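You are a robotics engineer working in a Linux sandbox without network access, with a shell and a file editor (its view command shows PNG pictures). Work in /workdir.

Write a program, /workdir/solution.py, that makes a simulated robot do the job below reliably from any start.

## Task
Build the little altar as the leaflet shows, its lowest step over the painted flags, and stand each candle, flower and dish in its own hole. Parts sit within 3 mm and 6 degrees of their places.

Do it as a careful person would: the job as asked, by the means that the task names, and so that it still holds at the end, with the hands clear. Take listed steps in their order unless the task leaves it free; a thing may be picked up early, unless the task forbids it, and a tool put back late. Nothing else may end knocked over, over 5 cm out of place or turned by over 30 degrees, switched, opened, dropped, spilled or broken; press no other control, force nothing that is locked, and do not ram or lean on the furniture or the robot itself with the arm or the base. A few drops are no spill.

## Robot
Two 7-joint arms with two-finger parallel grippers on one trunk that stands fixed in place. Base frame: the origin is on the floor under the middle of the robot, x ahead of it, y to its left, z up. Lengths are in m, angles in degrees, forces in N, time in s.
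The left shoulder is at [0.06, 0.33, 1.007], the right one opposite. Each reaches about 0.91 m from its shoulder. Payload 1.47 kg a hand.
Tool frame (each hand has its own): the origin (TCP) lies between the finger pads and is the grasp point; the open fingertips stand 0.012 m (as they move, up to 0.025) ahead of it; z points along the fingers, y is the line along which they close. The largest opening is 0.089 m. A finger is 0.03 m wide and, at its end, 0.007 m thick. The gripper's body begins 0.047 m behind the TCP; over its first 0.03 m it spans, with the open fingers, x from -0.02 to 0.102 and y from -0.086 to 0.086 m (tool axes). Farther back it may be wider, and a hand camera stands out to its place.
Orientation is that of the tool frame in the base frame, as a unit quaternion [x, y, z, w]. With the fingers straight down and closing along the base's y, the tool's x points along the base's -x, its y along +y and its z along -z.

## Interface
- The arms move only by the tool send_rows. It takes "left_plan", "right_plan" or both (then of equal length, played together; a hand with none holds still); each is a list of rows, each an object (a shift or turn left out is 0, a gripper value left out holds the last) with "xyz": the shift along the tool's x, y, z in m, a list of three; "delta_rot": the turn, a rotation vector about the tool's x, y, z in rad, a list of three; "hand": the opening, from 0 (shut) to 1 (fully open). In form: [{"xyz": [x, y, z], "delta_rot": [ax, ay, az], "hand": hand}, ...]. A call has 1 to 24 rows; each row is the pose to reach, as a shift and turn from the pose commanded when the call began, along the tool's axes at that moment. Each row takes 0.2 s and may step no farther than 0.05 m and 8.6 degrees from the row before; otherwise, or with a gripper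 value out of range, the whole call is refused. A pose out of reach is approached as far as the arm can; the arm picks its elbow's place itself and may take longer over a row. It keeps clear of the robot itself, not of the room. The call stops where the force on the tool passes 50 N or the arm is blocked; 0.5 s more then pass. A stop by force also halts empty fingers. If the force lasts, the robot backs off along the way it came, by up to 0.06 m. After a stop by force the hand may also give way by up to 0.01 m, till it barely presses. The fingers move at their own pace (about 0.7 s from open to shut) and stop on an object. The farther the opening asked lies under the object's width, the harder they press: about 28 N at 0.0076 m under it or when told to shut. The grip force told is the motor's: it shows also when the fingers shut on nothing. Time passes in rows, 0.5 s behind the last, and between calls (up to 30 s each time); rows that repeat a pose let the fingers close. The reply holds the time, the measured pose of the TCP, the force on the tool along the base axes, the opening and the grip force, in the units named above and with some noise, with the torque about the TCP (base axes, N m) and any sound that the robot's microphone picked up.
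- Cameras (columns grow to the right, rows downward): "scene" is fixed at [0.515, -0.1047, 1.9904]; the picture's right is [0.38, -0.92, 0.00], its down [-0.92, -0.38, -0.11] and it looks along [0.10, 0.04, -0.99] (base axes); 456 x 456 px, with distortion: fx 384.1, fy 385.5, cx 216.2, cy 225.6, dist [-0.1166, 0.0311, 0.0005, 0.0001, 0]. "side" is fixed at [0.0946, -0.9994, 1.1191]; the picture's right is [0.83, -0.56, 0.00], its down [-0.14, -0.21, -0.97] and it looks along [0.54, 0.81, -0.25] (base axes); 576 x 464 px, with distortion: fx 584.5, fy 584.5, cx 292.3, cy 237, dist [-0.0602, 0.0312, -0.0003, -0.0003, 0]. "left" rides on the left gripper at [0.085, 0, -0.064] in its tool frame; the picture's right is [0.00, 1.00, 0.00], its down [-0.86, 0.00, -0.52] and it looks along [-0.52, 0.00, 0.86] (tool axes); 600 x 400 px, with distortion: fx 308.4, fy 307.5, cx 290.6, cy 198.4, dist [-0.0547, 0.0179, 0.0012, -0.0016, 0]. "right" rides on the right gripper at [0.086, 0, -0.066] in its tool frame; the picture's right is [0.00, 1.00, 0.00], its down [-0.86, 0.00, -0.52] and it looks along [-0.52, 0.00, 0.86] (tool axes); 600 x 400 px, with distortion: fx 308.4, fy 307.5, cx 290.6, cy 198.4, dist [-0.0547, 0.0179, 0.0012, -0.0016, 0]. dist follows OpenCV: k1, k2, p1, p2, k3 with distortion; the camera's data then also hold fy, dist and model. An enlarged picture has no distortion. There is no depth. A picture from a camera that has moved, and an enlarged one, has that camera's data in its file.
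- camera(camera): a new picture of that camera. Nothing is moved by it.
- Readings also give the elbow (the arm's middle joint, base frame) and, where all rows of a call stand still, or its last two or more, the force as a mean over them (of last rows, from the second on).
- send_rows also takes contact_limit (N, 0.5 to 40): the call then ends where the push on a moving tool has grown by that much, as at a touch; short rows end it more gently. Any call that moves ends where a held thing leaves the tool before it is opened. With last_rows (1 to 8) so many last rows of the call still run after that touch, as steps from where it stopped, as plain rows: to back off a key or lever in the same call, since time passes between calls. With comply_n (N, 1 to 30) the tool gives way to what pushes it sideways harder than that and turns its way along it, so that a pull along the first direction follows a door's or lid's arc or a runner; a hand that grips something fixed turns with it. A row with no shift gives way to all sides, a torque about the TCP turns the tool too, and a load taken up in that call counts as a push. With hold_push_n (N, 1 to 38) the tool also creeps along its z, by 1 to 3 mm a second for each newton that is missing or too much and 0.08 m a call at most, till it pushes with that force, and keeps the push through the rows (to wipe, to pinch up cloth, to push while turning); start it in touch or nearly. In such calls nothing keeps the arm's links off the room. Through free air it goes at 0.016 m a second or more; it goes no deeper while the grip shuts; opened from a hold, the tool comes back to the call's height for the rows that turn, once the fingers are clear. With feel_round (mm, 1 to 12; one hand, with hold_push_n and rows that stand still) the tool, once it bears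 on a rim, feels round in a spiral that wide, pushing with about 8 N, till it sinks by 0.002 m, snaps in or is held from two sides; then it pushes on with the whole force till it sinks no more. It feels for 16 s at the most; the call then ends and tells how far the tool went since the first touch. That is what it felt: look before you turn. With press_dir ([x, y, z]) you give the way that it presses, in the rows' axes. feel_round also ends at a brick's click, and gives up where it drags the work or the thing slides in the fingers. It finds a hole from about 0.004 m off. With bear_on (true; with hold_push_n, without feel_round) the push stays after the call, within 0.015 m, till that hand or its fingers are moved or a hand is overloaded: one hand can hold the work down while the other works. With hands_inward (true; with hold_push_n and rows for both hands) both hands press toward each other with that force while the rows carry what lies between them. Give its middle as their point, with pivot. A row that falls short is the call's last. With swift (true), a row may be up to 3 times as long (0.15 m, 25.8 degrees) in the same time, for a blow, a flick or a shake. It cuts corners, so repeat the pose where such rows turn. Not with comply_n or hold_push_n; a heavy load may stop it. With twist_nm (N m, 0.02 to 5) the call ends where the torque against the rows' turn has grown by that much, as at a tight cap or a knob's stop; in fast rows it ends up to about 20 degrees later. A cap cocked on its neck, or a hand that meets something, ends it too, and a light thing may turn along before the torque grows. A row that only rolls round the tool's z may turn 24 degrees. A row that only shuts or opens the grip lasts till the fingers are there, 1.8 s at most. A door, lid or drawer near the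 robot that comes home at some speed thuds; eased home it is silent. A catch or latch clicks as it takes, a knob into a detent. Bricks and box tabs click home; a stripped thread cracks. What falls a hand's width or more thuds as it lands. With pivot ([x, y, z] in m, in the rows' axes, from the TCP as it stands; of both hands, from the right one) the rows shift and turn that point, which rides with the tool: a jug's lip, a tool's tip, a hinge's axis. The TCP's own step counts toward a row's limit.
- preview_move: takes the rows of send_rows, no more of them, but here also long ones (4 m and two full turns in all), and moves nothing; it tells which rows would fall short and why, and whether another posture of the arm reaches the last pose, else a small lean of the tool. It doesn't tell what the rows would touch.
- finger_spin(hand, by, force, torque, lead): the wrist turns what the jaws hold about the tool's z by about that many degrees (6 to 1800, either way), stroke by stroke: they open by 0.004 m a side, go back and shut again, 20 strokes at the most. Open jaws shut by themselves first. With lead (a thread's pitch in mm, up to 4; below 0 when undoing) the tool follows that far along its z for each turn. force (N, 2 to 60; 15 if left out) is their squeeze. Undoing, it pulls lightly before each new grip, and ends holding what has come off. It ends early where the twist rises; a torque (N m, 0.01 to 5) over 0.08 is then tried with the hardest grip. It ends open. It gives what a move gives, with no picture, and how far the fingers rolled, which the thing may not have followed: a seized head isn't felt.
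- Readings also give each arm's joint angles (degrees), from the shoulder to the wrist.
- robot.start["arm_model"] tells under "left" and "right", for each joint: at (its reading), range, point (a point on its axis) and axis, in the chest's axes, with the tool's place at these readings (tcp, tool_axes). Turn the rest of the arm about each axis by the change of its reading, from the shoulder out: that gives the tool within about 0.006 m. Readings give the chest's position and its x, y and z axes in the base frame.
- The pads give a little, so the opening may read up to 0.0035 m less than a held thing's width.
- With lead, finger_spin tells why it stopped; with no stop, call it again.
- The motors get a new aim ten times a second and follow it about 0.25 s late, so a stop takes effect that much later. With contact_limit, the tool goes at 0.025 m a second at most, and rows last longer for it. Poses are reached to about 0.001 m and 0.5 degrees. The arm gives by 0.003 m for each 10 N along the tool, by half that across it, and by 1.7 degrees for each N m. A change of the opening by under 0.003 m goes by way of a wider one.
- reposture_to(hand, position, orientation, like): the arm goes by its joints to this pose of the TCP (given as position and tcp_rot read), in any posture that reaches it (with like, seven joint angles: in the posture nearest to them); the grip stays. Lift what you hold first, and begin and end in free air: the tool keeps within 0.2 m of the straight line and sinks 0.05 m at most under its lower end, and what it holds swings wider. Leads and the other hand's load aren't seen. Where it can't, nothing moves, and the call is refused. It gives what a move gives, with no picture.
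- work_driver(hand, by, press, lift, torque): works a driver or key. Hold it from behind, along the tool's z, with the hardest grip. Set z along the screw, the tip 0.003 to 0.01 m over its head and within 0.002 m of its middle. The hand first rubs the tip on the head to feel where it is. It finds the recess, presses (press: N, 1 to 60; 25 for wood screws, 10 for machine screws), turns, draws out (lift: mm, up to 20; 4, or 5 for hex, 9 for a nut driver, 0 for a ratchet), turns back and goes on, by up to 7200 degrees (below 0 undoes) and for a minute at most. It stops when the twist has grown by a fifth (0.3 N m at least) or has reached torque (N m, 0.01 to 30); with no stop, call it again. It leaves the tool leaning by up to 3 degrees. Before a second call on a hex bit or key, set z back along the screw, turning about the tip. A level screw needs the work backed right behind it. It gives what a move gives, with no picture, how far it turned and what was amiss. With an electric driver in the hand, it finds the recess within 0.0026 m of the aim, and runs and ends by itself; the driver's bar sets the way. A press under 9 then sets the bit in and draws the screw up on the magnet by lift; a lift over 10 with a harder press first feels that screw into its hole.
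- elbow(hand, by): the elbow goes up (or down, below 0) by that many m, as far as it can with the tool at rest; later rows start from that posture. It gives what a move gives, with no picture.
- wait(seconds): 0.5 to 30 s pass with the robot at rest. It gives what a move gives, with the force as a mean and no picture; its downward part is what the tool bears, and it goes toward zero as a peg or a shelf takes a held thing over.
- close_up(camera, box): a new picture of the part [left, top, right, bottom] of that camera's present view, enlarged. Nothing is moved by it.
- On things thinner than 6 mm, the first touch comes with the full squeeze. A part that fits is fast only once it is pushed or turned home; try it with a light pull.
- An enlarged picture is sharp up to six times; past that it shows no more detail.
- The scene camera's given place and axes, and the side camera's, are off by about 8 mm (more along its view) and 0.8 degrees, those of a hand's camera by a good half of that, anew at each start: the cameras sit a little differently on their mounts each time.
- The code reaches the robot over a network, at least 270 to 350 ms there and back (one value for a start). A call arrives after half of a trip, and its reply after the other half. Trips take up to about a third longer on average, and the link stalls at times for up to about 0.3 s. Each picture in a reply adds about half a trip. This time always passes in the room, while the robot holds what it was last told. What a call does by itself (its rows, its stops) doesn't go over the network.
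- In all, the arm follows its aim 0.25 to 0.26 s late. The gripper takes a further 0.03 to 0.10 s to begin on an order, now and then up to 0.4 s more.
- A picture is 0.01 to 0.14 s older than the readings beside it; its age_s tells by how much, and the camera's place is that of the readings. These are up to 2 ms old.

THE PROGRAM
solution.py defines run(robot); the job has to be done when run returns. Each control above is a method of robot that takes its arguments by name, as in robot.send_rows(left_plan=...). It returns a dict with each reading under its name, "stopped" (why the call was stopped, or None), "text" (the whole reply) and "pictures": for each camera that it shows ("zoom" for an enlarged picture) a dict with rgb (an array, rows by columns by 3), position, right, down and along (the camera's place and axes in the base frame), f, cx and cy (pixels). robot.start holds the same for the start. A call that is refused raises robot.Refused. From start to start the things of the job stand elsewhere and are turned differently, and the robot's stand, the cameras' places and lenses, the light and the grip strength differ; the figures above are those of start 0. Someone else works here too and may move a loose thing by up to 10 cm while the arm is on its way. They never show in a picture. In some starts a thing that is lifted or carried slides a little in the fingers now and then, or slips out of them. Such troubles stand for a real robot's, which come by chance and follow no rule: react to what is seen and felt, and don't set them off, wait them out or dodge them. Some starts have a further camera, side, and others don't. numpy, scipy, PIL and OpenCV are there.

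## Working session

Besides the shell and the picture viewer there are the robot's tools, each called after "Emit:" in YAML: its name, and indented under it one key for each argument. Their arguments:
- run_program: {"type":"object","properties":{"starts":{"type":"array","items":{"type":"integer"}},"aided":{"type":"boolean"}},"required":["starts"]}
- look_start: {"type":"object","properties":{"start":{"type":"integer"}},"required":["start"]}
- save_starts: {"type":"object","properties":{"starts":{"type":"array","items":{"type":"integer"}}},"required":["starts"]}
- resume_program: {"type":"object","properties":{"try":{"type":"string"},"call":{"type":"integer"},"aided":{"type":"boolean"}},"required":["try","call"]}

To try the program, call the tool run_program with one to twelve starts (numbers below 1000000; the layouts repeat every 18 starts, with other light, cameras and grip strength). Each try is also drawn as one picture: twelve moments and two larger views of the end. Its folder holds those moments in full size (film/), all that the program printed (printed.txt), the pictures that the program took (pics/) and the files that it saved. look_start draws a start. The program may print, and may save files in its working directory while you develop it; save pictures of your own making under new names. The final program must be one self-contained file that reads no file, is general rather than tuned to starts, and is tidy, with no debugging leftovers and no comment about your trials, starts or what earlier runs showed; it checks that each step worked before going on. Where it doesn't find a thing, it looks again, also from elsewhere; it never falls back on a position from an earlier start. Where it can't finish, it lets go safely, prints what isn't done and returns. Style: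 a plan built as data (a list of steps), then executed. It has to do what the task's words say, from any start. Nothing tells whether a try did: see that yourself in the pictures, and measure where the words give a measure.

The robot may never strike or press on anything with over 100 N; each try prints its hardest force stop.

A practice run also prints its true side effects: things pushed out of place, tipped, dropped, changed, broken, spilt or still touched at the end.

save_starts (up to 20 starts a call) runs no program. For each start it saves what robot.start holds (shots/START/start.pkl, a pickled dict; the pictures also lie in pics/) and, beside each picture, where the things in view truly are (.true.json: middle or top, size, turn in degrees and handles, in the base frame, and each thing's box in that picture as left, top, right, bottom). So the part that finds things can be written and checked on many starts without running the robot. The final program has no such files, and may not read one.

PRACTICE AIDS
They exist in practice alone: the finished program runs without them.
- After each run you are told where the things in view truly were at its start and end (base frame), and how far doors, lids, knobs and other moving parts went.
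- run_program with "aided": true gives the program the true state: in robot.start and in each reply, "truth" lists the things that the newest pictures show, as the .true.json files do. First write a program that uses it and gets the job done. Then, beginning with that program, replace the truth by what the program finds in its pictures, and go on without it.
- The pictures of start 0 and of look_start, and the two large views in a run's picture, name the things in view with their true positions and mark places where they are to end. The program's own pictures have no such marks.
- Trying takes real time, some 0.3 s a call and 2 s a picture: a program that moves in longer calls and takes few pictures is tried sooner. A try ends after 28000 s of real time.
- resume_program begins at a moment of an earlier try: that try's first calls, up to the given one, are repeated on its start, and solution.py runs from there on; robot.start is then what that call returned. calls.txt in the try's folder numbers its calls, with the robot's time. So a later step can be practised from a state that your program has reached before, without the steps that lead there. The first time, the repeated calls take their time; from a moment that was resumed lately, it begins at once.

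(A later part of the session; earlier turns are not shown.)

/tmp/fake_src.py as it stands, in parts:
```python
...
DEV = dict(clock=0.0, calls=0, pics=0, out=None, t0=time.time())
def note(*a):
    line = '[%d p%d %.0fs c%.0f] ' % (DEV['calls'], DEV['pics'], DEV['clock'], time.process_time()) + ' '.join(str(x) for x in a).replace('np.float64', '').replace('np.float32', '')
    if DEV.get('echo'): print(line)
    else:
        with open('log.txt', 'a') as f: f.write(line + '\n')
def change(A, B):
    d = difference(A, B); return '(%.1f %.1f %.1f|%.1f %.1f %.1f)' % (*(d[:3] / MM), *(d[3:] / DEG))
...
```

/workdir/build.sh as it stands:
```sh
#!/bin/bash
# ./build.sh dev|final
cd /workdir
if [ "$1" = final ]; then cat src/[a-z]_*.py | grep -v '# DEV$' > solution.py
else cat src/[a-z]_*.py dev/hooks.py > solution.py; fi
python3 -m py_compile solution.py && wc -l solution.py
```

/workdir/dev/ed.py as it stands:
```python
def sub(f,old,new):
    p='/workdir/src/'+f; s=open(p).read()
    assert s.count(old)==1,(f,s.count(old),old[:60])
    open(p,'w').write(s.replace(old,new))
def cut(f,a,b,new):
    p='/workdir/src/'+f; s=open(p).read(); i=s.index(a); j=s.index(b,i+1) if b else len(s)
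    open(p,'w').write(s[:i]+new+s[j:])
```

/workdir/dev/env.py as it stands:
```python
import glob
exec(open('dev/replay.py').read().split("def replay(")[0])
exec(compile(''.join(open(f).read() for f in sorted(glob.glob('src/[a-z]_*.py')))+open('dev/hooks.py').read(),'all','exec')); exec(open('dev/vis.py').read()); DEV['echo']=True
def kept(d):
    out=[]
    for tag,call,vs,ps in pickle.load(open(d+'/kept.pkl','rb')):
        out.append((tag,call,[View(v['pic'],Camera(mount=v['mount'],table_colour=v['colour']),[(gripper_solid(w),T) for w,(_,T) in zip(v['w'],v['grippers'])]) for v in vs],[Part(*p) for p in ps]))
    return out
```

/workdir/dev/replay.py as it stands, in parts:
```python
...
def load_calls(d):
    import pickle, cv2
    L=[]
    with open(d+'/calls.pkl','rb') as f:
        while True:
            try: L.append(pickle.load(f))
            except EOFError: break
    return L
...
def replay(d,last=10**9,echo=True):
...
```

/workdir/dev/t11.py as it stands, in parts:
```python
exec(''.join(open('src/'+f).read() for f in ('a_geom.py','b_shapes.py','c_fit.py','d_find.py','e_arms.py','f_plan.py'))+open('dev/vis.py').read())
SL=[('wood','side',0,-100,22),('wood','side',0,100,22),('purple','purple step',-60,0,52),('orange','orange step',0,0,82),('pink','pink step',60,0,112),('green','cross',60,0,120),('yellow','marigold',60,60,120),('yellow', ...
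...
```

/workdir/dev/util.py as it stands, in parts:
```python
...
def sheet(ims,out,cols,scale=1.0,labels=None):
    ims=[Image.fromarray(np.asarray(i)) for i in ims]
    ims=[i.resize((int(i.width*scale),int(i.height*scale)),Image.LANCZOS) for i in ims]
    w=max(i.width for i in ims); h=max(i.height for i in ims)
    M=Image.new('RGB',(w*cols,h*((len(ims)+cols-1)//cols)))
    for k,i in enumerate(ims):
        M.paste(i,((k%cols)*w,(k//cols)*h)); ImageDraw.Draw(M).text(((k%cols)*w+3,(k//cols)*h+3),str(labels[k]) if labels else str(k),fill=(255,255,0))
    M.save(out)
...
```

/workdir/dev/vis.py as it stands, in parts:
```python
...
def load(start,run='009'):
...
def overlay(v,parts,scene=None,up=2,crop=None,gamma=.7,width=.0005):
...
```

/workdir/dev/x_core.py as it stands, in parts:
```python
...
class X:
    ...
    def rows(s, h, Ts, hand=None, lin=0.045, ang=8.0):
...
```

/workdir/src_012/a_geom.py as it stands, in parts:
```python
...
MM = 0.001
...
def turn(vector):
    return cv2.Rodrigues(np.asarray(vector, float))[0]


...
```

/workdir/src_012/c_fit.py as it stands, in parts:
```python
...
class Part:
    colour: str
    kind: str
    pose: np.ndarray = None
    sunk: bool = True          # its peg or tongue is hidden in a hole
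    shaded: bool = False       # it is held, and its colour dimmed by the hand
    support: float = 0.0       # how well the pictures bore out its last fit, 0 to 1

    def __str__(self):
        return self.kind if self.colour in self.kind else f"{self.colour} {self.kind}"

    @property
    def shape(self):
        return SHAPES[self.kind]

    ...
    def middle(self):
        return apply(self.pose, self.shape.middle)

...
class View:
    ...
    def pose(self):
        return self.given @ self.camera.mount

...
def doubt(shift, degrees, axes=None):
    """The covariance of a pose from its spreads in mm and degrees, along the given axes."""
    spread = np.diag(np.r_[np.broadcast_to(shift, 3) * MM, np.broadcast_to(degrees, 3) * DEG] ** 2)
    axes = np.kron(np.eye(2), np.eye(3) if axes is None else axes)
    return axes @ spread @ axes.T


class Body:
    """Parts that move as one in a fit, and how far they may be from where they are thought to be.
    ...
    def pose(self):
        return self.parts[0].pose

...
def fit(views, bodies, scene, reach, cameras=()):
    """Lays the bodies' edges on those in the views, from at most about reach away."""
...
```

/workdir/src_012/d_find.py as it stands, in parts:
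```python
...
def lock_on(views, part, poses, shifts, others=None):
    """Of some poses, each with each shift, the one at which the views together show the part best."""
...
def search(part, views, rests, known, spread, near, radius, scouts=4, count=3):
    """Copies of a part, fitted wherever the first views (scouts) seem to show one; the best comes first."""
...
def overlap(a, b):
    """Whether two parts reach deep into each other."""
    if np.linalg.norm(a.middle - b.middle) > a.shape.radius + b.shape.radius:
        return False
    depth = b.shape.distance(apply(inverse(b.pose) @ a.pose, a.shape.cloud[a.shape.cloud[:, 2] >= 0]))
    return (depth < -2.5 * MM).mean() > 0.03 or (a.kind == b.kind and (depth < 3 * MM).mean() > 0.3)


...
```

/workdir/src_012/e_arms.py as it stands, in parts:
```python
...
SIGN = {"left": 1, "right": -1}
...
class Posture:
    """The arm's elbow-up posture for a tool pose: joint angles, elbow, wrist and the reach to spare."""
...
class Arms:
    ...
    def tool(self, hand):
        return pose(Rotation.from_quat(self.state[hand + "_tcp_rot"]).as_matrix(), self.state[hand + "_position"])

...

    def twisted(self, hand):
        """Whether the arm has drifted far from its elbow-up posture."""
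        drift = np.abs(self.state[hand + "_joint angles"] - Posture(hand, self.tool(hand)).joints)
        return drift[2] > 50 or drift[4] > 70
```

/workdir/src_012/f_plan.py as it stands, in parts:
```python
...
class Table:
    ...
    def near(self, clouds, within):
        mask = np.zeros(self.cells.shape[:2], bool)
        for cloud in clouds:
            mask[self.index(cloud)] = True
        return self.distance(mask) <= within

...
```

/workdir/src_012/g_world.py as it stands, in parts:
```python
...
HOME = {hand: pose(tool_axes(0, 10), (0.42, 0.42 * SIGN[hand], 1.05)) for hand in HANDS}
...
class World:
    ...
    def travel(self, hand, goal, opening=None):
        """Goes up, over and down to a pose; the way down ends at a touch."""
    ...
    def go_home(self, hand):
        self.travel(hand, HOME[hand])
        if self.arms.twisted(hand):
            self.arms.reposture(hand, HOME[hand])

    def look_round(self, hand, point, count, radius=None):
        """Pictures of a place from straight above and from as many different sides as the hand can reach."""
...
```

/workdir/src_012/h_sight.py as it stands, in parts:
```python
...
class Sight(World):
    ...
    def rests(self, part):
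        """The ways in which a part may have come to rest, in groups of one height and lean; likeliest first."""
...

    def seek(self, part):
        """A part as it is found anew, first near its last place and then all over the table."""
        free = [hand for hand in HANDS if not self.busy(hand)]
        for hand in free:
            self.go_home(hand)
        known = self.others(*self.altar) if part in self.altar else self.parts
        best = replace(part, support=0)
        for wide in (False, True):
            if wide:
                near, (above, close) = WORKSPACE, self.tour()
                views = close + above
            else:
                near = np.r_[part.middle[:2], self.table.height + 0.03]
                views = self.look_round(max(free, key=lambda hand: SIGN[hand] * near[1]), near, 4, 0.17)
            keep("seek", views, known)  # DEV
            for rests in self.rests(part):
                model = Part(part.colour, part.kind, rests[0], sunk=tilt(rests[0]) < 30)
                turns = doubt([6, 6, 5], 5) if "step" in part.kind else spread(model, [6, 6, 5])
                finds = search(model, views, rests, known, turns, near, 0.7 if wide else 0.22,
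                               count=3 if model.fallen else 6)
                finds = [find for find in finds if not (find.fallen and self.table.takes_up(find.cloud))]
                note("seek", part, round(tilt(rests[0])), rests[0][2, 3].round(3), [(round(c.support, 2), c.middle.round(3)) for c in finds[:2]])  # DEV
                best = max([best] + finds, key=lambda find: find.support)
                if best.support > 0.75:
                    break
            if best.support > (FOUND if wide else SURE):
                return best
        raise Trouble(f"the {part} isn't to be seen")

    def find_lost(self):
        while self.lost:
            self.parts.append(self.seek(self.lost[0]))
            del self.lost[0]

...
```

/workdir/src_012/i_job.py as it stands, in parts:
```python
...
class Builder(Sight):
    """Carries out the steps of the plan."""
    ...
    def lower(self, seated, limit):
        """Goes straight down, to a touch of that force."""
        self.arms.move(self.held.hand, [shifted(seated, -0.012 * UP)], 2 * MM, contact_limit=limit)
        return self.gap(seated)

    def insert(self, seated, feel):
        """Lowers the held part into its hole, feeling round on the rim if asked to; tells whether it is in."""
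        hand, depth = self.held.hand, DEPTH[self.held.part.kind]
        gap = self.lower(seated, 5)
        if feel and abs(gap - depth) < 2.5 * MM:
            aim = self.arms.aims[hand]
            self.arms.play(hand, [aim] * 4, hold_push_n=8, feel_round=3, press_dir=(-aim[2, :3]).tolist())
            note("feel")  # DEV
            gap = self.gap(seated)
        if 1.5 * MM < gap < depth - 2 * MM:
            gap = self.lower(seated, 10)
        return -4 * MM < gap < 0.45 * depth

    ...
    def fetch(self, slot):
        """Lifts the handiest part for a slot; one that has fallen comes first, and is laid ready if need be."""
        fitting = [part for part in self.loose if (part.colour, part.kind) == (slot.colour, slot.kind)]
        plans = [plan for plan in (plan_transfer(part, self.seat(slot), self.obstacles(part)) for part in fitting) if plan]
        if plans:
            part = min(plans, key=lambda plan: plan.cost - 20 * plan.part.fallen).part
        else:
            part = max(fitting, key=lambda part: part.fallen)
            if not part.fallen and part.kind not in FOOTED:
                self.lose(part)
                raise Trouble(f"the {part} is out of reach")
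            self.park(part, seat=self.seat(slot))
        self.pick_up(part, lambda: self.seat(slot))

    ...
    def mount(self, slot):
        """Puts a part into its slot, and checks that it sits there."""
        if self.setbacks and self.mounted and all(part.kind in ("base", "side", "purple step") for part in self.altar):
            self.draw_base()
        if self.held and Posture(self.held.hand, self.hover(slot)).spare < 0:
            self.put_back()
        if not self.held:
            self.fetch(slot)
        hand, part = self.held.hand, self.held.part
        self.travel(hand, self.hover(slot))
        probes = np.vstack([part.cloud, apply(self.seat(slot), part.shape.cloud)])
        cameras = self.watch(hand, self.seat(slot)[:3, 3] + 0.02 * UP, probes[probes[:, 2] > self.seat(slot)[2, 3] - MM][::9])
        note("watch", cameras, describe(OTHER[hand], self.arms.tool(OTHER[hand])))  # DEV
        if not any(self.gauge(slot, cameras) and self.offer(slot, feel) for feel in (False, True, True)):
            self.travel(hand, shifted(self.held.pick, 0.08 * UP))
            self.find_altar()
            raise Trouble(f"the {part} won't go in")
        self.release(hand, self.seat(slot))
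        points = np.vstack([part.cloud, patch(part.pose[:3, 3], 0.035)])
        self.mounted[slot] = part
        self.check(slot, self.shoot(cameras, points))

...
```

View /workdir/v/a.png

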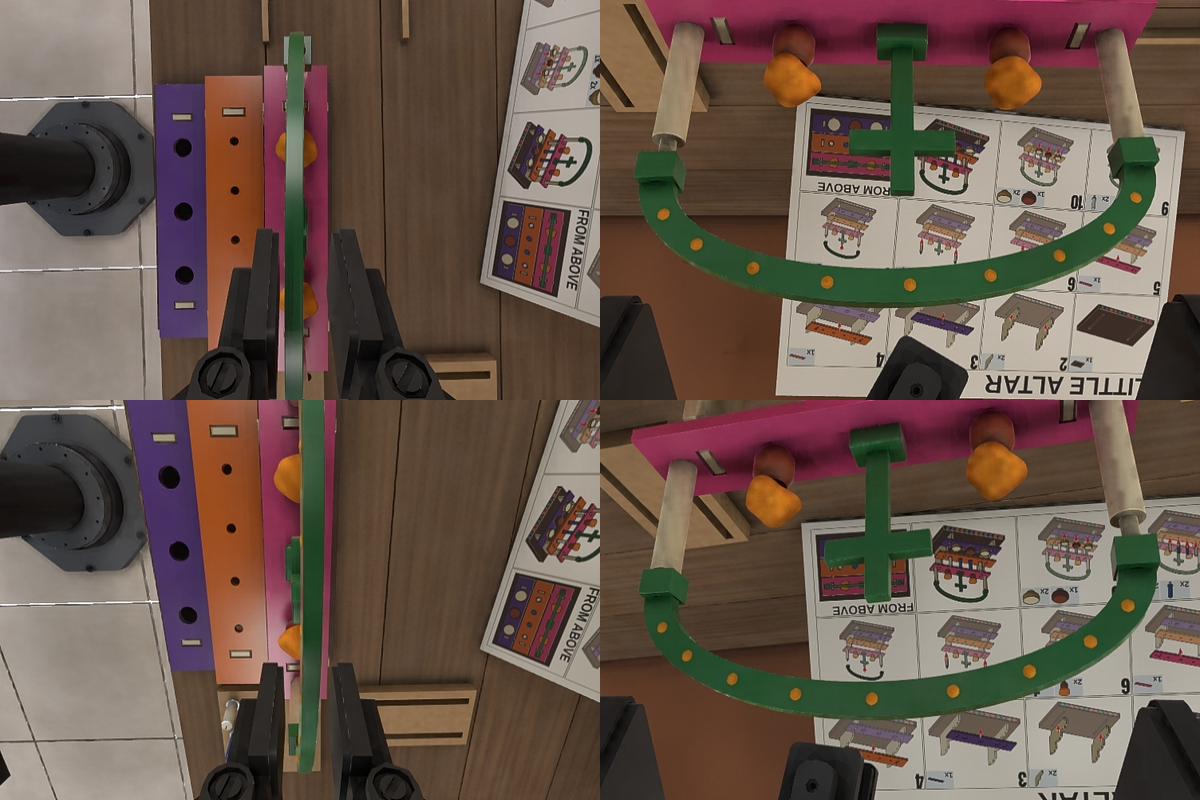

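```bash
cd /workdir; for s in 11 14 16 22 41 54 7 27; do awk '/== mount wood side/{p=1} /== draw|== mount purple/{p=0} p' runs/012_start$s/log.txt | grep -E "gauge|gap|take" | sed 's/stopped in row.*//; s/^\[[^]]*\] //; s/<[^>]*> <\([^>]*\)>/\1/; s/\[[^]]*\] *$//' | tr '\n' ' ' | sed 's/take side/\n /g' | cut -c1-330; done
```

```text
  right 3.0 0.747 -0.189 0.824 yaw-1 lean20 sp100 q gauge 0.85 (-0.1 -0.0 0.3|0.0 -0.3 -0.0) 0.77 (-0.3 1.6 0.1|0.0 0.0 0.1) gap (3.3 0.4 18.3|-0.2 -0.1 -0.2)  gauge 0.87 (-0.2 -0.0 0.3|0.0 0.1 -0.0) 0.75 (-0.2 -0.3 0.1|0.0 0.0 0.1) gap (-0.3 -0.2 0.4|-0.1 -0.0 -0.1)  
  right 3.6 0.633 0.037 0.825 yaw-1 lean20 sp107 q gauge 0.89 (-0.4 -0.0 0.9|0.0 -0.1 -0.0) 0.88 (0.7 1.4 0.0|-0.0 0.0 0.1) gap (-0.2 0.4 0.6|0.0 -0.1 -0.2)  

  right 2.8 0.802 -0.155 0.824 yaw13 lean20 sp41 q gauge 0.89 (-0.1 -0.0 -2.8|-0.1 0.6 -0.0) 0.68 (-0.4 0.8 0.3|-0.0 0.0 0.1) gap (-0.6 -0.2 0.7|0.0 -0.0 -0.2)  
  right 3.7 0.636 0.039 0.825 yaw-1 lean20 sp104 q gauge 0.84 (1.0 -0.1 -5.8|0.2 -2.0 -0.1) 0.72 (0.3 0.9 0.3|-0.0 0.0 -0.2) gap (1.6 2.0 18.5|0.3 -0.0 0.1)  gauge 0.88 (-0.1 -0.0 -0.1|0.0 0.1 0.0) 0.82 (-0.1 0.1 -0.1|-0.0 0.0 -0.1) gap (-0.1 -0.2 0.3|0.0 -0.1 -0.1)  

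  right 2.6 0.810 -0.125 0.824 yaw-3 lean30 sp53 q gauge 0.88 (-1.1 0.1 -0.8|-0.0 0.2 0.0) 0.72 (0.3 -0.8 0.2|-0.0 0.0 0.0) gap (0.1 0.0 0.2|0.1 -0.1 0.2)  
  right 3.5 0.637 0.030 0.824 yaw-1 lean20 sp108 q gauge 0.92 (-0.2 0.0 -1.1|-0.0 -0.1 0.0) 0.78 (0.6 -0.5 0.2|-0.0 0.0 -0.1) gap (0.2 0.1 16.0|-0.1 0.1 -0.1)  gauge 0.81 (-0.0 0.0 -0.1|-0.0 0.0 0.0) 0.86 (-0.0 0.0 -0.0|-0.0 0.0 0.1) gap (-0.1 0.1 0.6|-0.1 -0.1 -0.1)  

  right 2.9 0.771 -0.159 0.824 yaw4 lean20 sp72 q gauge 0.85 (-0.7 -0.0 0.8|0.0 -0.1 0.0) 0.8 (-0.1 -1.3 0.2|-0.0 -0.0 0.1) gap (0.0 0.3 16.4|-0.1 -0.1 0.1)  gauge 0.84 (-0.1 -0.0 -0.3|0.0 -0.1 0.0) 0.75 (0.1 -0.3 0.0|-0.0 0.0 -0.1) gap (0.3 0.4 0.6|0.2 -0.0 -0.2)  
  right 3.6 0.637 0.031 0.824 yaw-1 lean20 sp108 q gauge 0.89 (-0.7 0.0 0.2|-0.0 -0.0 0.0) 0.82 (0.3 -1.2 0.1|-0.0 0.0 0.1) gap (0.4 0.3 0.4|-0.2 -0.2 0.2)  

  right 2.9 0.804 -0.149 0.824 yaw12 lean20 sp38 q gauge 0.9 (0.7 0.1 1.9|-0.0 0.1 -0.0) 0.79 (-0.6 -0.9 -0.1|-0.0 -0.0 0.0) gap (0.1 0.1 15.3|0.1 -0.0 0.2)  gap (0.3 0.4 0.4|0.2 -0.1 0.1)  
  right 3.7 0.639 0.040 0.824 yaw-0 lean30 sp123 q gauge 0.78 (1.0 0.0 0.2|-0.0 -0.3 -0.0) 0.81 (0.2 -0.3 -0.2|0.0 -0.0 0.1) gap (0.2 0.2 1.0|-0.1 -0.2 0.1)  

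  right 3.0 0.771 -0.130 0.823 yaw-1 lean20 sp62 q gauge 0.89 (-0.9 0.0 1.1|0.0 0.1 -0.0) 0.66 (-0.4 0.7 0.0|0.0 -0.0 0.2) gap (0.6 -0.3 0.0|-0.0 -0.0 0.1)  
  right 3.6 0.636 0.038 0.823 yaw-1 lean20 sp105 q gauge 0.88 (-0.4 -0.0 -0.2|0.0 -0.0 -0.0) 0.8 (-0.0 0.6 0.0|-0.0 -0.0 0.0) gap (0.1 -0.5 16.3|0.1 0.0 0.0)  gauge 0.81 (0.4 -0.0 -0.3|-0.0 -0.1 -0.0) 0.76 (0.4 0.4 -0.3|0.0 -0.0 0.1) gap (0.0 -0.4 15.9|0.1 -0.0 -0.0)  gap (-0.1 -2.7 -0.4|1.0 -0.5 0.3) [2.7, 4.6, 4.5] None 

  right 3.2 0.749 -0.162 0.824 yaw-2 lean20 sp91 q gauge 0.83 (0.4 -0.0 0.2|-0.0 -0.2 -0.0) 0.7 (-0.2 -0.5 0.2|-0.0 0.0 0.0) gap (0.4 -0.2 0.4|0.2 -0.2 0.0)  
  right 3.6 0.642 0.040 0.825 yaw-1 lean30 sp120 q gauge 0.78 (-0.1 0.0 0.7|-0.0 -0.1 -0.0) 0.83 (-0.2 -0.0 -0.1|-0.0 -0.0 0.1) gap (-0.5 -0.1 0.6|0.0 -0.1 -0.1)  

  right 3.1 0.792 -0.171 0.825 yaw-4 lean20 sp52 q gauge 0.88 (-0.9 0.1 0.9|0.0 -0.1 -0.0) 0.84 (-1.1 -1.1 -0.1|-0.0 -0.0 0.1) gap (-0.1 -0.1 0.5|0.0 -0.1 -0.2)  
  right 3.7 0.638 0.038 0.825 yaw-1 lean30 sp125 q gauge 0.93 (-0.2 0.0 0.2|0.0 0.1 0.0) 0.76 (-0.6 -1.2 -0.0|-0.0 -0.0 -0.0) gap (-0.1 0.4 0.6|-0.0 -0.1 0.1)  
```

```bash
cd /workdir; cat dev/show.py; grep -m3 -E " gauge | gap " runs/012_start11/log.txt | cut -c1-100; grep -E " gauge | gap " runs/012_start14/log.txt | sed -n 9,12p | cut -c1-100
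```

```text
import sys,pickle,numpy as np
exec(open('/workdir/dev/replay.py').read().split("class Done")[0])
d,a,b=sys.argv[1],int(sys.argv[2]),int(sys.argv[3])
L=[e for e in load_calls(d) if not isinstance(e[2],str)]
for i in range(a,min(b+1,len(L))):
    n,kw,r=L[i]
    hand='left' if 'left_plan' in kw else 'right' if 'right_plan' in kw else kw.get('hand',kw.get('camera'))
    rows=kw.get(str(hand)+'_plan')
    s=f"{i} {n} {hand} t={r.get('clock')}"
    if rows: s+=f" rows={len(rows)} last={np.round(np.array(rows[-1]['xyz'])*1000,1)} hand={rows[-1].get('hand')} "+str({k:v for k,v in kw.items() if 'plan' not in k})
    if hand in('left','right') and hand+'_position' in r and n!='close_up': s+=f" pos={r[hand+'_position']} F={r[hand+'_contact_force']} T={r[hand+'_ft_torque']} w={r[hand+'_grip_width']} gf={r[hand+'_grip_force']}"
    if r.get('stopped'): s+=' STOP: '+r['stopped']
    print(s)
[54 p16 139s c79] gauge 0.85 (-0.1 -0.0 0.3|0.0 -0.3 -0.0) 0.77 (-0.3 1.6 0.1|0.0 0.0 0.1)
[56 p16 145s c79] gap (3.3 0.4 18.3|-0.2 -0.1 -0.2) [-0.1, 0.5, 0.0] stopped in row 10 (right hand):
[60 p18 149s c80] gauge 0.87 (-0.2 -0.0 0.3|0.0 0.1 -0.0) 0.75 (-0.2 -0.3 0.1|0.0 0.0 0.1)
[132 p29 312s c81] gauge 0.88 (-0.1 -0.0 -0.1|0.0 0.1 0.0) 0.82 (-0.1 0.1 -0.1|-0.0 0.0 -0.1)
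[134 p29 320s c81] gap (-0.1 -0.2 0.3|0.0 -0.1 -0.1) [-0.8, 1.1, 0.6] stopped in row 18 (right hand)
[184 p39 439s c92] gauge 0.95 (0.0 1.3 -4.4|-0.1 -0.0 0.0) 0.76 (-0.1 -0.4 0.2|0.0 0.0 0.1)
[186 p39 446s c92] gap (0.3 0.1 -0.2|-0.2 -0.0 -0.3) [0.1, -0.9, 0.8] stopped in row 13 (left hand):
```

```bash
cd /workdir; cat > /tmp/a.py <<'E'
# lateral tracking error: measured displacement minus the commanded one, for consecutive calls round each insertion
import sys,glob,pickle,numpy as np
from scipy.spatial.transform import Rotation
exec(open('/workdir/dev/replay.py').read().split("class Done")[0])
np.set_printoptions(precision=2,suppress=True,linewidth=200)
def T(st,h): return Rotation.from_quat(st[h+'_tcp_rot']).as_matrix(),np.array(st[h+'_position'])
d=sys.argv[1]; L=[e for e in load_calls(d) if not isinstance(e[2],str)]; st=dict(L[0][2])
for i,(n,kw,r) in enumerate(L[1:],1):
    old=dict(st); st.update(r)
    if int(sys.argv[2])<=i<=int(sys.argv[3]) and n!='close_up':
        h=sys.argv[4]; R,p=T(old,h); R2,p2=T(st,h); rows=kw.get(h+'_plan')
        print(i,n,len(rows or ()),'cmd',R@rows[-1]['xyz']*1e3 if rows else '','got',(p2-p)*1e3,np.array(st[h+'_joint angles']),'stop' if r.get('stopped') else '')
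E
python3 /tmp/a.py runs/012_start11 50 62 right; python3 /tmp/a.py runs/012_start14 122 134 right
```

```text
50 send_rows 12 cmd [-105.14  140.25    3.43] got [-107.   141.4    2.1] [ 37.4  43.3 -31.7  87.2  25.7  36.6  -0.1] 
51 send_rows 0 cmd  got [ 0.2 -0.1  0.1] [ 37.3  43.3 -31.7  87.2  25.6  36.6  -0.1] 
52 wait 0 cmd  got [ 0.   0.1 -0.1] [ 37.4  43.3 -31.7  87.2  25.6  36.6  -0.1] 
55 send_rows 4 cmd [ 2.42  1.37 -1.74] got [ 3.8  1.4 -2.1] [ 36.9  44.6 -31.7  85.1  25.3  38.1   0.4] 
56 send_rows 23 cmd [ -0.34  -0.11 -41.88] got [  2.3   0.3 -11.2] [ 36.2  45.7 -30.8  84.8  25.7  36.8   0.2] stop
57 send_rows 6 cmd [-3.3  -0.37 13.67] got [-4.4 -0.5 13.4] [ 36.9  43.7 -31.3  86.   24.9  37.6   0. ] 
58 wait 0 cmd  got [0. 0. 0.] [ 36.9  43.7 -31.3  86.   24.9  37.6   0. ] 
61 send_rows 4 cmd [ 0.41 -0.21 -2.09] got [ 0.  -0.9 -2.1] [ 36.7  43.8 -31.2  86.2  25.   37.3  -0.2] 
62 send_rows 23 cmd [  0.31   0.07 -41.95] got [  0.9   0.6 -29.4] [ 35.6  46.4 -29.3  86.5  26.2  34.2  -0.6] stop
122 send_rows 18 cmd [-217.39  311.94    3.23] got [-220.1  310.1    4.4] [ 48.5  37.9 -16.7  89.7  -2.9  37.6  39.1] 
123 send_rows 0 cmd  got [ 0.2 -0.3  0.2] [ 48.5  37.9 -16.6  89.8  -2.9  37.6  39.1] 
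124 wait 0 cmd  got [0. 0. 0.] [ 48.5  37.9 -16.6  89.8  -2.9  37.6  39.1] 
127 send_rows 5 cmd [3.86 3.15 3.91] got [5.3 4.9 4.3] [ 47.1  39.6 -15.6  85.   -1.6  41.9  38.1] 
128 send_rows 24 cmd [ -0.27  -0.26 -42.14] got [  0.4   1.  -12.1] [ 47.   40.6 -15.3  85.5  -1.4  40.3  38.3] stop
129 send_rows 6 cmd [-1.56 -1.95 13.53] got [-1.4 -2.3 13.4] [ 47.3  39.2 -15.7  85.5  -2.   42.   38.3] 
130 wait 0 cmd  got [ 0.   0.  -0.2] [ 47.3  39.3 -15.7  85.5  -2.   42.   38.3] 
133 send_rows 4 cmd [ 0.08  0.2  -1.96] got [ 0.1 -0.2 -1.7] [ 47.4  39.5 -15.9  85.4  -2.   42.   38.9] 
134 send_rows 23 cmd [ -0.04   0.02 -41.99] got [ -0.2   0.5 -29.7] [ 47.   41.8 -15.2  86.7  -1.7  38.1  39. ] stop
```

```bash
cd /workdir; grep -n '"elbow"\|\.elbow(' -r src_011 runs/*/solution.py dev/x_core.py | head; python3 /tmp/a.py runs/012_start15 160 217 left | grep -v "rows 0\|wait" | awk '{$1=$1};1' | cut -c1-150 | tail -22; python3 -c "
import pickle
s=pickle.load(open('/workdir/shots/0/start.pkl','rb'))
m=s['arm_model']['left']
print([j['range'] for j in m['joints']] if 'joints' in m else m)"
```

```text
184 send_rows 10 cmd [-277.33 76.67 206.54] got [-276.9 76.9 206.1] [ 51.2 -49.7 -46.4 130.9 -36.7 78.8 18.3]
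185 send_rows 11 cmd [ 288.64 -79.71 -243.89] got [ 288.2 -78.5 -245.9] [ 136.4 -53.8 -125.4 92.8 -54.6 48.3 20.1]
186 send_rows 8 cmd [ 0.06 -0.08 -29.69] got [ 0.9 -0.3 -28.6] [ 137.7 -56.6 -127.6 92.4 -57.2 46. 21.4]
187 send_rows 2 cmd [0. 0. 0.] got [-0.1 0. 0.2] [ 137.7 -56.6 -127.6 92.4 -57.1 46. 21.3]
188 send_rows 8 cmd [ 0.04 0.02 20. ] got [-0.5 0.4 19.6] [ 136.7 -54.9 -125.8 92.7 -55.7 47.8 20.6]
189 send_rows 3 cmd [ 0.01 0.01 10. ] got [ 0.6 -0.5 10.1] [ 136.3 -54.2 -124.9 92.5 -55. 48.8 20.2]
190 send_rows 17 cmd [ -88.52 -383.72 79.6 ] got [ -90.7 -383. 78.8] [ 172.2 -63.4 -108.9 71.7 -52.9 73.9 -34.6]
191 send_rows 6 cmd [ 0.34 -0.13 -19.86] got [ 0.6 -0.3 -19.7] [ 172.1 -64.8 -109.9 72.8 -54. 72. -34.2]
197 send_rows 5 cmd [ 8.38 -1.28 -1.72] got [ 8.2 -1.4 -1.5] [ 174.3 -66. -110.5 68.8 -53.9 73.5 -35.6]
198 send_rows 18 cmd [ 0.2 0.18 -31.98] got [ 0.4 -0.4 -20. ] [ 174. -67.5 -111.3 70. -55. 71.4 -35.2] stop
199 send_rows 2 cmd [0. 0. 0.] got [-0.9 0.4 0. ] [ 173.7 -67.4 -111.2 70.4 -55.1 71.3 -35.1]
200 send_rows 6 cmd [-0. 0. 30.] got [ 1.3 0.5 29.8] [ 174.2 -65.5 -109.8 68.3 -53.7 74.5 -35.8]
204 send_rows 16 cmd [-207.6 463.74 177.22] got [-206.8 463.8 177.4] [ 58.5 -55.3 -48.9 129.7 -42.2 83.7 22.9]
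205 send_rows 11 cmd [ 306.57 -145.13 -210.93] got [ 306.4 -143. -212. ] [ 137.8 -58.2 -117.3 88.9 -56.2 51. 33.5]
208 send_rows 11 cmd [-307.3 143.18 211.44] got [-306.3 142.3 211.5] [ 57. -54.1 -48.5 130.1 -41.1 82.4 22.3]
209 send_rows 11 cmd [ 307.81 -153.16 -211. ] got [ 305.3 -151.5 -213.4] [ 144.1 -54.5 -122. 88. -59.1 53.6 37.2]
212 send_rows 11 cmd [-306.49 151.29 214.43] got [-306.2 151.6 213.9] [ 55.5 -52.9 -47.9 130.2 -39.8 81.6 21.3]
213 send_rows 12 cmd [ 320.78 -152.91 -240.01] got [ 318.9 -154.2 -240.7] [ 147.8 -57.5 -126. 84.5 -59.3 51.5 36.8]
214 send_rows 10 cmd [ 1.12 1.13 -39.91] got [ 2.7 2.2 -40.4] [ 148.7 -61.5 -128.4 83.9 -62.6 47.8 37.7]
215 send_rows 2 cmd [0. 0. 0.] got [ 0.2 -0.1 0.2] [ 148.7 -61.5 -128.3 83.8 -62.6 47.9 37.6]
216 send_rows 8 cmd [-0.03 0.04 20. ] got [-0.2 0.7 19.4] [ 148. -59.9 -126.8 84. -61.3 49.9 36.8]
217 send_rows 17 cmd [ -53.86 -310.44 102.48] got [ -47.9 -275.8 110.4] [175.4 -77.1 -92. 51.5 -71. 85.5 -32.7]
{'at': [49.64, -15.3, -10.99, 115.52, -2.95, 79.52, -140.43], 'range': [[-175.0, 175.0], [-116.0, 118.0], [-175.0, 175.0], [-3.0, 181.0], [-175.0, 175.0], [-95.0, 178.0], [-175.0, 175.0]], 'point': [[0.06, 0.33, 0.0], [0.06, 0.33, 0.0], [0.0099, 0.3889, 0.2826], [0.0497, 0.3575, 0.2962], [0.3228, 0.1371, 0.3101], [0.3228, 0.1371, 0.3101], [0.3814, 0.0887, 0.2131]], 'axis': [[0.0, 0.0, -1.0], [0.762, 0.6476, 0.0], [0.1709, -0.2011, -0.9645], [0.6289, 0.7758, -0.0503], [-0.7581, 0.6263, 0.1818], [0.637, 0.7709, 0.0003], [-0.0003, -0.0002, 1.0]], 'slides': [False, False, False, False, False, False, False], 'tcp': [0.3814, 0.0888, 0.0633], 'tool_axes': [[-1.0, 0.0, -0.0003], [0.0, 1.0, 0.0002], [0.0003, 0.0002, -1.0]]}
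```

```bash
cd /workdir; cat > /tmp/e.py <<'E'
exec(open('dev/ed.py').read())
sub('i_job.py','''        if 1.5 * MM < gap < depth - 2 * MM:
            gap = self.lower(seated, 10)
        return -4 * MM < gap < 0.45 * depth''','''        if 1.5 * MM < gap < depth - 1 * MM:
            gap = self.lower(seated, 10)
        return -4 * MM < gap < 2.1 * MM''')
sub('e_arms.py','''    def twisted(self, hand):
        """Whether the arm has drifted far from its elbow-up posture."""
        drift = np.abs(self.state[hand + "_joint angles"] - Posture(hand, self.tool(hand)).joints)
        return drift[2] > 50 or drift[4] > 70''','''    def twisted(self, hand, degrees=50):
        """Whether the arm has drifted that far from its elbow-up posture."""
        drift = np.abs(self.state[hand + "_joint angles"] - Posture(hand, self.tool(hand)).joints)
        return drift[2] > degrees or drift[4] > degrees + 20''')
sub('g_world.py','''        self.travel(hand, HOME[hand])
        if self.arms.twisted(hand):''','''        self.travel(hand, HOME[hand])
        if self.arms.twisted(hand, 12):''')
sub('i_job.py','''        if self.held and Posture(self.held.hand''','''        if self.held and self.arms.twisted(self.held.hand):
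            self.go_home(self.held.hand)
        if self.held and Posture(self.held.hand''')
sub('c_fit.py','''    support: float''','''    strayed: bool = False      # it has been lost and found again
    support: float''')
sub('i_job.py','plan.cost - 20 * plan.part.fallen','plan.cost - 20 * plan.part.strayed')
sub('i_job.py','one that has fallen comes first','one that has strayed comes first')
sub('i_job.py','max(fitting, key=lambda part: part.fallen)','max(fitting, key=lambda part: part.strayed)')
sub('h_sight.py','self.parts.append(self.seek(self.lost[0]))','self.parts.append(replace(self.seek(self.lost[0]), strayed=True))')
sub('h_sight.py','''    def seek(self, part):''','''    def settled(self, part, views):
        """A part as it is found close to its last pose, where it may have sunk or be stuck askew."""
        extent = np.abs(part.shape.corners).max(0)
        steps = [5 * MM / max(extent[2], reach) for reach in extent[1::-1]]
        leans = [part.pose @ pose(turn(np.r_[np.multiply(steps, counts), 0]))
                 for counts in itertools.product(range(-2, 3), repeat=2)]
        shifts = np.stack(np.mgrid[-8:9:2, -8:9:2, -30:15:2], -1).reshape(-1, 3) * MM
        trial = replace(part, sunk=not part.fallen, shaded=False)
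        trial.pose = lock_on(views, trial, leans, shifts, self.parts)
        fit(views, [Body([trial], doubt(4, 4))], self.parts, 6 * MM)
        note("settled", round(trial.support, 2), change(trial.pose, part.pose))  # DEV
        return trial

    def seek(self, part):''')
sub('h_sight.py','''                near = np.r_[part.middle[:2], self.table.height + 0.03]
                views = self.look_round(max(free, key=lambda hand: SIGN[hand] * near[1]), near, 4, 0.17)
''','''                near = np.r_[part.middle[:2], (part.middle[2] + self.table.height) / 2]
                views = self.look_round(max(free, key=lambda hand: SIGN[hand] * near[1]), near, 4, 0.17)
                if part not in self.altar:
                    best = self.settled(part, views)
''')
sub('h_sight.py','''            for rests in self.rests(part):
''','''            for rests in self.rests(part):
                if best.support > 0.75:
                    break
''')
sub('h_sight.py','''                best = max([best] + finds, key=lambda find: find.support)
                if best.support > 0.75:
                    break
''','''                best = max([best] + finds, key=lambda find: find.support)
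''')
E
python3 /tmp/e.py; ./build.sh dev; sed -n '/def seek/,/def find_lost/p' src/h_sight.py
```

```text
1924 solution.py
    def seek(self, part):
        """A part as it is found anew, first near its last place and then all over the table."""
        free = [hand for hand in HANDS if not self.busy(hand)]
        for hand in free:
            self.go_home(hand)
        known = self.others(*self.altar) if part in self.altar else self.parts
        best = replace(part, support=0)
        for wide in (False, True):
            if wide:
                near, (above, close) = WORKSPACE, self.tour()
                views = close + above
            else:
                near = np.r_[part.middle[:2], (part.middle[2] + self.table.height) / 2]
                views = self.look_round(max(free, key=lambda hand: SIGN[hand] * near[1]), near, 4, 0.17)
                if part not in self.altar:
                    best = self.settled(part, views)
            keep("seek", views, known)  # DEV
            for rests in self.rests(part):
                if best.support > 0.75:
                    break
                model = Part(part.colour, part.kind, rests[0], sunk=tilt(rests[0]) < 30)
                turns = doubt([6, 6, 5], 5) if "step" in part.kind else spread(model, [6, 6, 5])
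                finds = search(model, views, rests, known, turns, near, 0.7 if wide else 0.22,
                               count=3 if model.fallen else 6)
                finds = [find for find in finds if not (find.fallen and self.table.takes_up(find.cloud))]
                note("seek", part, round(tilt(rests[0])), rests[0][2, 3].round(3), [(round(c.support, 2), c.middle.round(3)) for c in finds[:2]])  # DEV
                best = max([best] + finds, key=lambda find: find.support)
            if best.support > (FOUND if wide else SURE):
                return best
        raise Trouble(f"the {part} isn't to be seen")

    def find_lost(self):
```

```bash
cd /workdir; cat > /tmp/e.py <<'E'
exec(open('dev/ed.py').read())
sub('h_sight.py','''        return trial

    def seek''','''        return replace(trial, support=0) if any(overlap(trial, other) for other in self.parts) else trial

    def seek''')
E
python3 /tmp/e.py; export OMP_NUM_THREADS=1; (python3 dev/replay.py runs/012_start31 356 &  python3 dev/replay.py runs/012_start11 366; wait); cat > /tmp/t.py <<'E'
exec(open('dev/env.py').read())
ims=[]
for d in ('runs/012_start31','runs/012_start11'):
    K=kept(d); views,known=[(k[2],k[3]) for k in K if k[0]=='seek'][-1]
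    B=Builder.__new__(Builder); B.parts=known
    part=Part('green','arch',known[0].pose@pose(None,np.array([60,0,190])*MM))
    t=time.time(); f=B.settled(part,views); print(time.time()-t,f.support)
    ims+=[overlay(v,[f],up=1) for v in views[:2]]
sheet(ims,'v/a.png',2)
E
python3 /tmp/t.py
```

```text
done 
done 
[0 p0 0s c4] settled 0.85 (3.2 -0.0 4.1|1.8 2.7 -0.5)
1.9741027355194092 0.8491208619803385
[0 p0 0s c5] settled 0.76 (-0.7 -0.2 6.6|-3.5 -2.6 -0.4)
1.4773344993591309 0.7607371092099557
```

View /workdir/v/a.png

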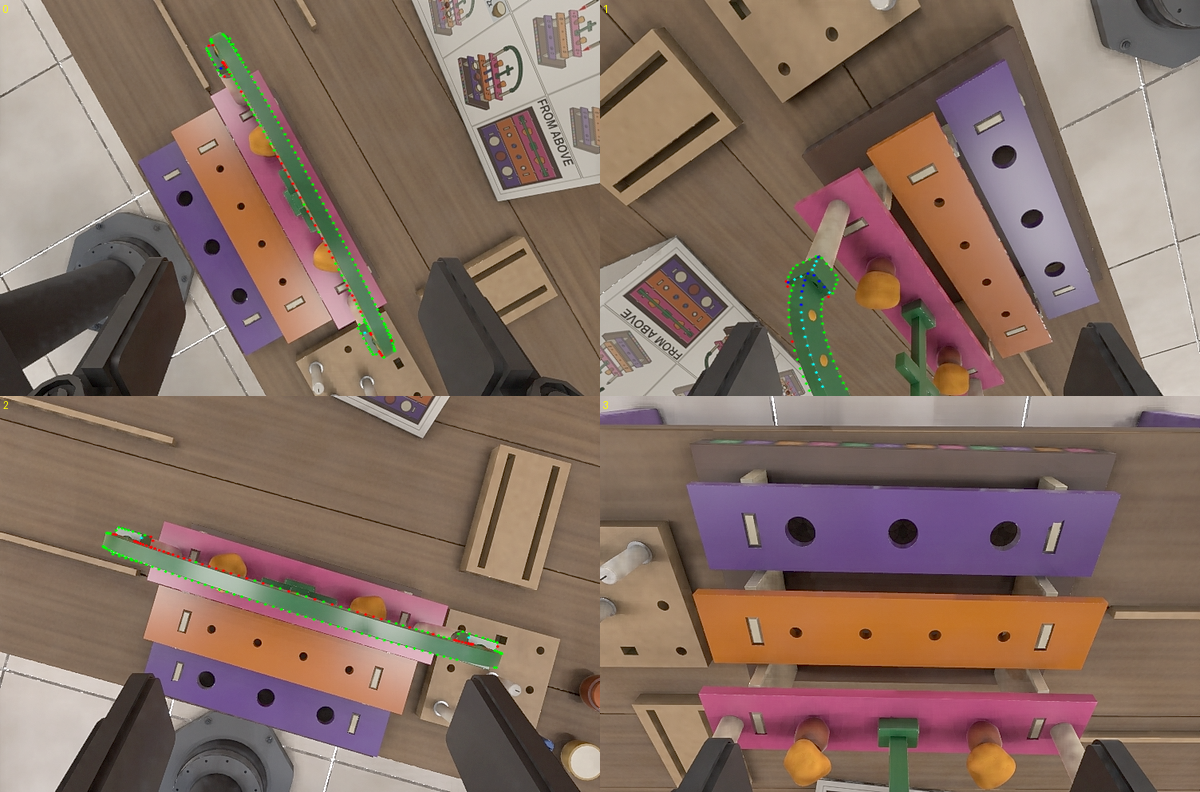

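```bash
cd /workdir; python3 - <<'E'
import glob,re
R=[]
for f in sorted(glob.glob('runs/01[12]*/log.txt')):
    L=open(f).read().split('\n')
    for i,l in enumerate(L):
        m=re.search(r'take (\w+) step (\w+) (\S+) <(\S+) (\S+) (\S+) yaw(\S+) lean(\S+)',l)
        if m and ' grip ' in L[i+2]:
            import math
            lean=float(m[8])*math.pi/180; tip=float(m[6])-.023*math.cos(lean)-.015*abs(math.sin(lean))
            R.append((round((tip-.752)*1000,1),float(m[3]),m[8],m[1],f[5:16],'SLIP' if 'left the tool' in L[i+3] or 'STOP' in L[i+3] else ''))
R.sort()
for r in R[-14:]+[r for r in R if r[-1]]: print(r)
print(len(R),[r[0] for r in R])
E
python3 dev/show.py runs/012_start14 146 149 | cut -c1-260;  python3 dev/show.py runs/012_start15 160 162 | cut -c1-260
```

```text
(-8.1, 4.8, '15', 'pink', '012_start22', '')
(-8.1, 5.1, '15', 'pink', '011_start10', '')
(-8.0, 0.6, '0', 'orange', '011_start6/', '')
(-8.0, 0.7, '0', 'orange', '011_start1/', '')
(-8.0, 0.8, '0', 'orange', '011_start4/', '')
(-8.0, 0.9, '0', 'orange', '012_start27', '')
(-8.0, 1.1, '0', 'purple', '011_start10', '')
(-8.0, 2.8, '0', 'orange', '012_start14', '')
(-4.4, 6.0, '11', 'orange', '012_start41', '')
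(-4.3, 5.9, '-1', 'orange', '012_start31', '')
(-3.3, 5.6, '-1', 'orange', '011_start13', '')
(-2.8, 7.2, '13', 'orange', '012_start15', '')
(-2.3, 13.0, '10', 'orange', '012_start15', 'SLIP')
(-0.3, 10.0, '10', 'orange', '011_start3/', '')
(-9.1, 4.4, '15', 'pink', '011_start7/', 'SLIP')
(-9.0, 0.7, '-0', 'purple', '012_start14', 'SLIP')
(-2.3, 13.0, '10', 'orange', '012_start15', 'SLIP')
62 [-13.0, -12.0, -12.0, -10.1, -10.1, -10.0, -10.0, -9.7, -9.4, -9.3, -9.3, -9.3, -9.3, -9.3, -9.3, -9.3, -9.3, -9.3, -9.3, -9.3, -9.3, -9.1, -9.1, -9.1, -9.1, -9.1, -9.1, -9.1, -9.1, -9.1, -9.1, -9.0, -9.0, -9.0, -9.0, -9.0, -9.0, -9.0, -9.0, -8.7, -8.7, -8.3, -8.3, -8.3, -8.3, -8.1, -8.1, -8.1, -8.1, -8.1, -8.0, -8.0, -8.0, -8.0, -8.0, -8.0, -4.4, -4.3, -3.3, -2.8, -2.3, -0.3]
146 send_rows left t=343.2 rows=9 last=[ 0.3 -0.1 30.1] hand=None {'contact_limit': 7} pos=[0.7198, 0.1706, 0.7665] F=[0.1, -0.2, -0.3] T=[0.0, 0.0, -0.02] w=0.0655 gf=0.0
147 send_rows left t=345.1 rows=2 last=[0. 0. 0.] hand=0.0 {} pos=[0.7199, 0.1707, 0.7666] F=[-0.5, 0.3, 1.7] T=[-0.1, 0.23, -0.03] w=0.0559 gf=28.3
148 send_rows left t=347.5 rows=8 last=[ -0.    0.1 -20. ] hand=None {'contact_limit': 20} pos=[0.7195, 0.1704, 0.7864] F=[-0.2, -0.3, -0.6] T=[0.02, -0.02, 0.0] w=0.0559 gf=28.1
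149 send_rows left t=350.0 rows=17 last=[-164.4  227.6  -59.9] hand=None {} pos=[0.6531, 0.0768, 0.8938] F=[0.2, -0.5, 0.7] T=[0.05, -0.06, 0.0] w=0.0001 gf=21.3 STOP: stopped in row 8 (left hand): the held thing left the tool; the commanded pose is now the me
160 send_rows left t=387.5 rows=2 last=[0. 0. 0.] hand=0.0 {} pos=[0.7402, 0.4008, 0.7772] F=[0.7, 0.3, -0.4] T=[0.03, 0.03, -0.02] w=0.0561 gf=27.9
161 send_rows left t=390.0 rows=8 last=[  3.4   6.5 -18.6] hand=None {'contact_limit': 20} pos=[0.7407, 0.4006, 0.7974] F=[0.7, 0.0, -0.1] T=[0.0, -0.01, 0.0] w=0.0561 gf=27.6
162 send_rows left t=391.9 rows=21 last=[-122.5  469.    37.5] hand=None {} pos=[0.7242, 0.3331, 0.8236] F=[1.1, -2.1, 0.7] T=[0.24, 0.12, 0.05] w=0.0001 gf=20.5 STOP: stopped in row 4 (left hand): the held thing left the tool; the commanded pose is now the me
```

```bash
cd /workdir; ./build.sh final; awk 'length>120{print FILENAME":"FNR": "length}' src/*.py | head -40 | while IFS=: read f n l; do sed -n "${n}p" $f | grep -v '# DEV$' | cut -c1-140; done; python3 -m pyflakes solution.py 2>&1 | head; python3 - <<'E'
import ast,re
s=open('/workdir/solution.py').read(); t=ast.parse(s)
names=[n.name for n in ast.walk(t) if isinstance(n,(ast.FunctionDef,ast.ClassDef))]+[x.id for n in t.body if isinstance(n,ast.Assign) for y in n.targets for x in ast.walk(y) if isinstance(x,ast.Name)]
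print([n for n in names if len(re.findall(r'\b%s\b'%n,s))<2])
for f in ast.walk(t):
    if isinstance(f,ast.FunctionDef):
        st={x.id for x in ast.walk(f) if isinstance(x,ast.Name) and isinstance(x.ctx,ast.Store)}|{a.arg for a in f.args.args}; ld={x.id for x in ast.walk(f) if isinstance(x,ast.Name) and isinstance(x.ctx,ast.Load)}
        if st-ld-{'_','self'}: print(f.name,st-ld-{'_'})
E
```

```text
1858 solution.py
        found = fit([view], [Body([trial], spread(part) + doubt(5, 0.5))], [p for p in landmarks if p is not part], 12 * MM)
        return max(0, 3 - self.spare / (10 * MM)) + (max(0, 35 - bend) / 12) ** 2 + (twist / 50) ** 2 + (roll / 140) ** 2
            for y, (under, cost) in itertools.product(range(-54, 55, 18), ((8, 0), (4, 1.5), (0, 5), (-2, 8), (-4, 12))):
                      if obstacles.gaps(T, FULL_OPENING).min() > 25 * MM and arms_apart(arm_balls(hand, T), other) > 25 * MM]
    across, roll = (0.5, 1.0) if part.kind in ("marigold", "bowl", "pot") else (0.04, 1.0 if "step" in part.kind else 0.04)
        fit(above + close, [Body([part], spread(part, 8)) for part in found], found, 3 * MM, list(self.cameras.values()))
                        options.append((sum(plan.cost for plan in plans) + 8 * np.linalg.norm(spot - part.middle[:2]), T))
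        plans = [plan for plan in (plan_transfer(part, self.seat(slot), self.obstacles(part)) for part in fitting) if plan]
        cameras = self.watch(hand, self.seat(slot)[:3, 3] + 0.02 * UP, probes[probes[:, 2] > self.seat(slot)[2, 3] - MM][::9])
            skins = [apply(moved(self.base.pose, share * error), self.base.shape.skin) for share in np.linspace(0, 1, 12)]
python3.13: No module named pyflakes
['run']
__init__ {'count'}
```

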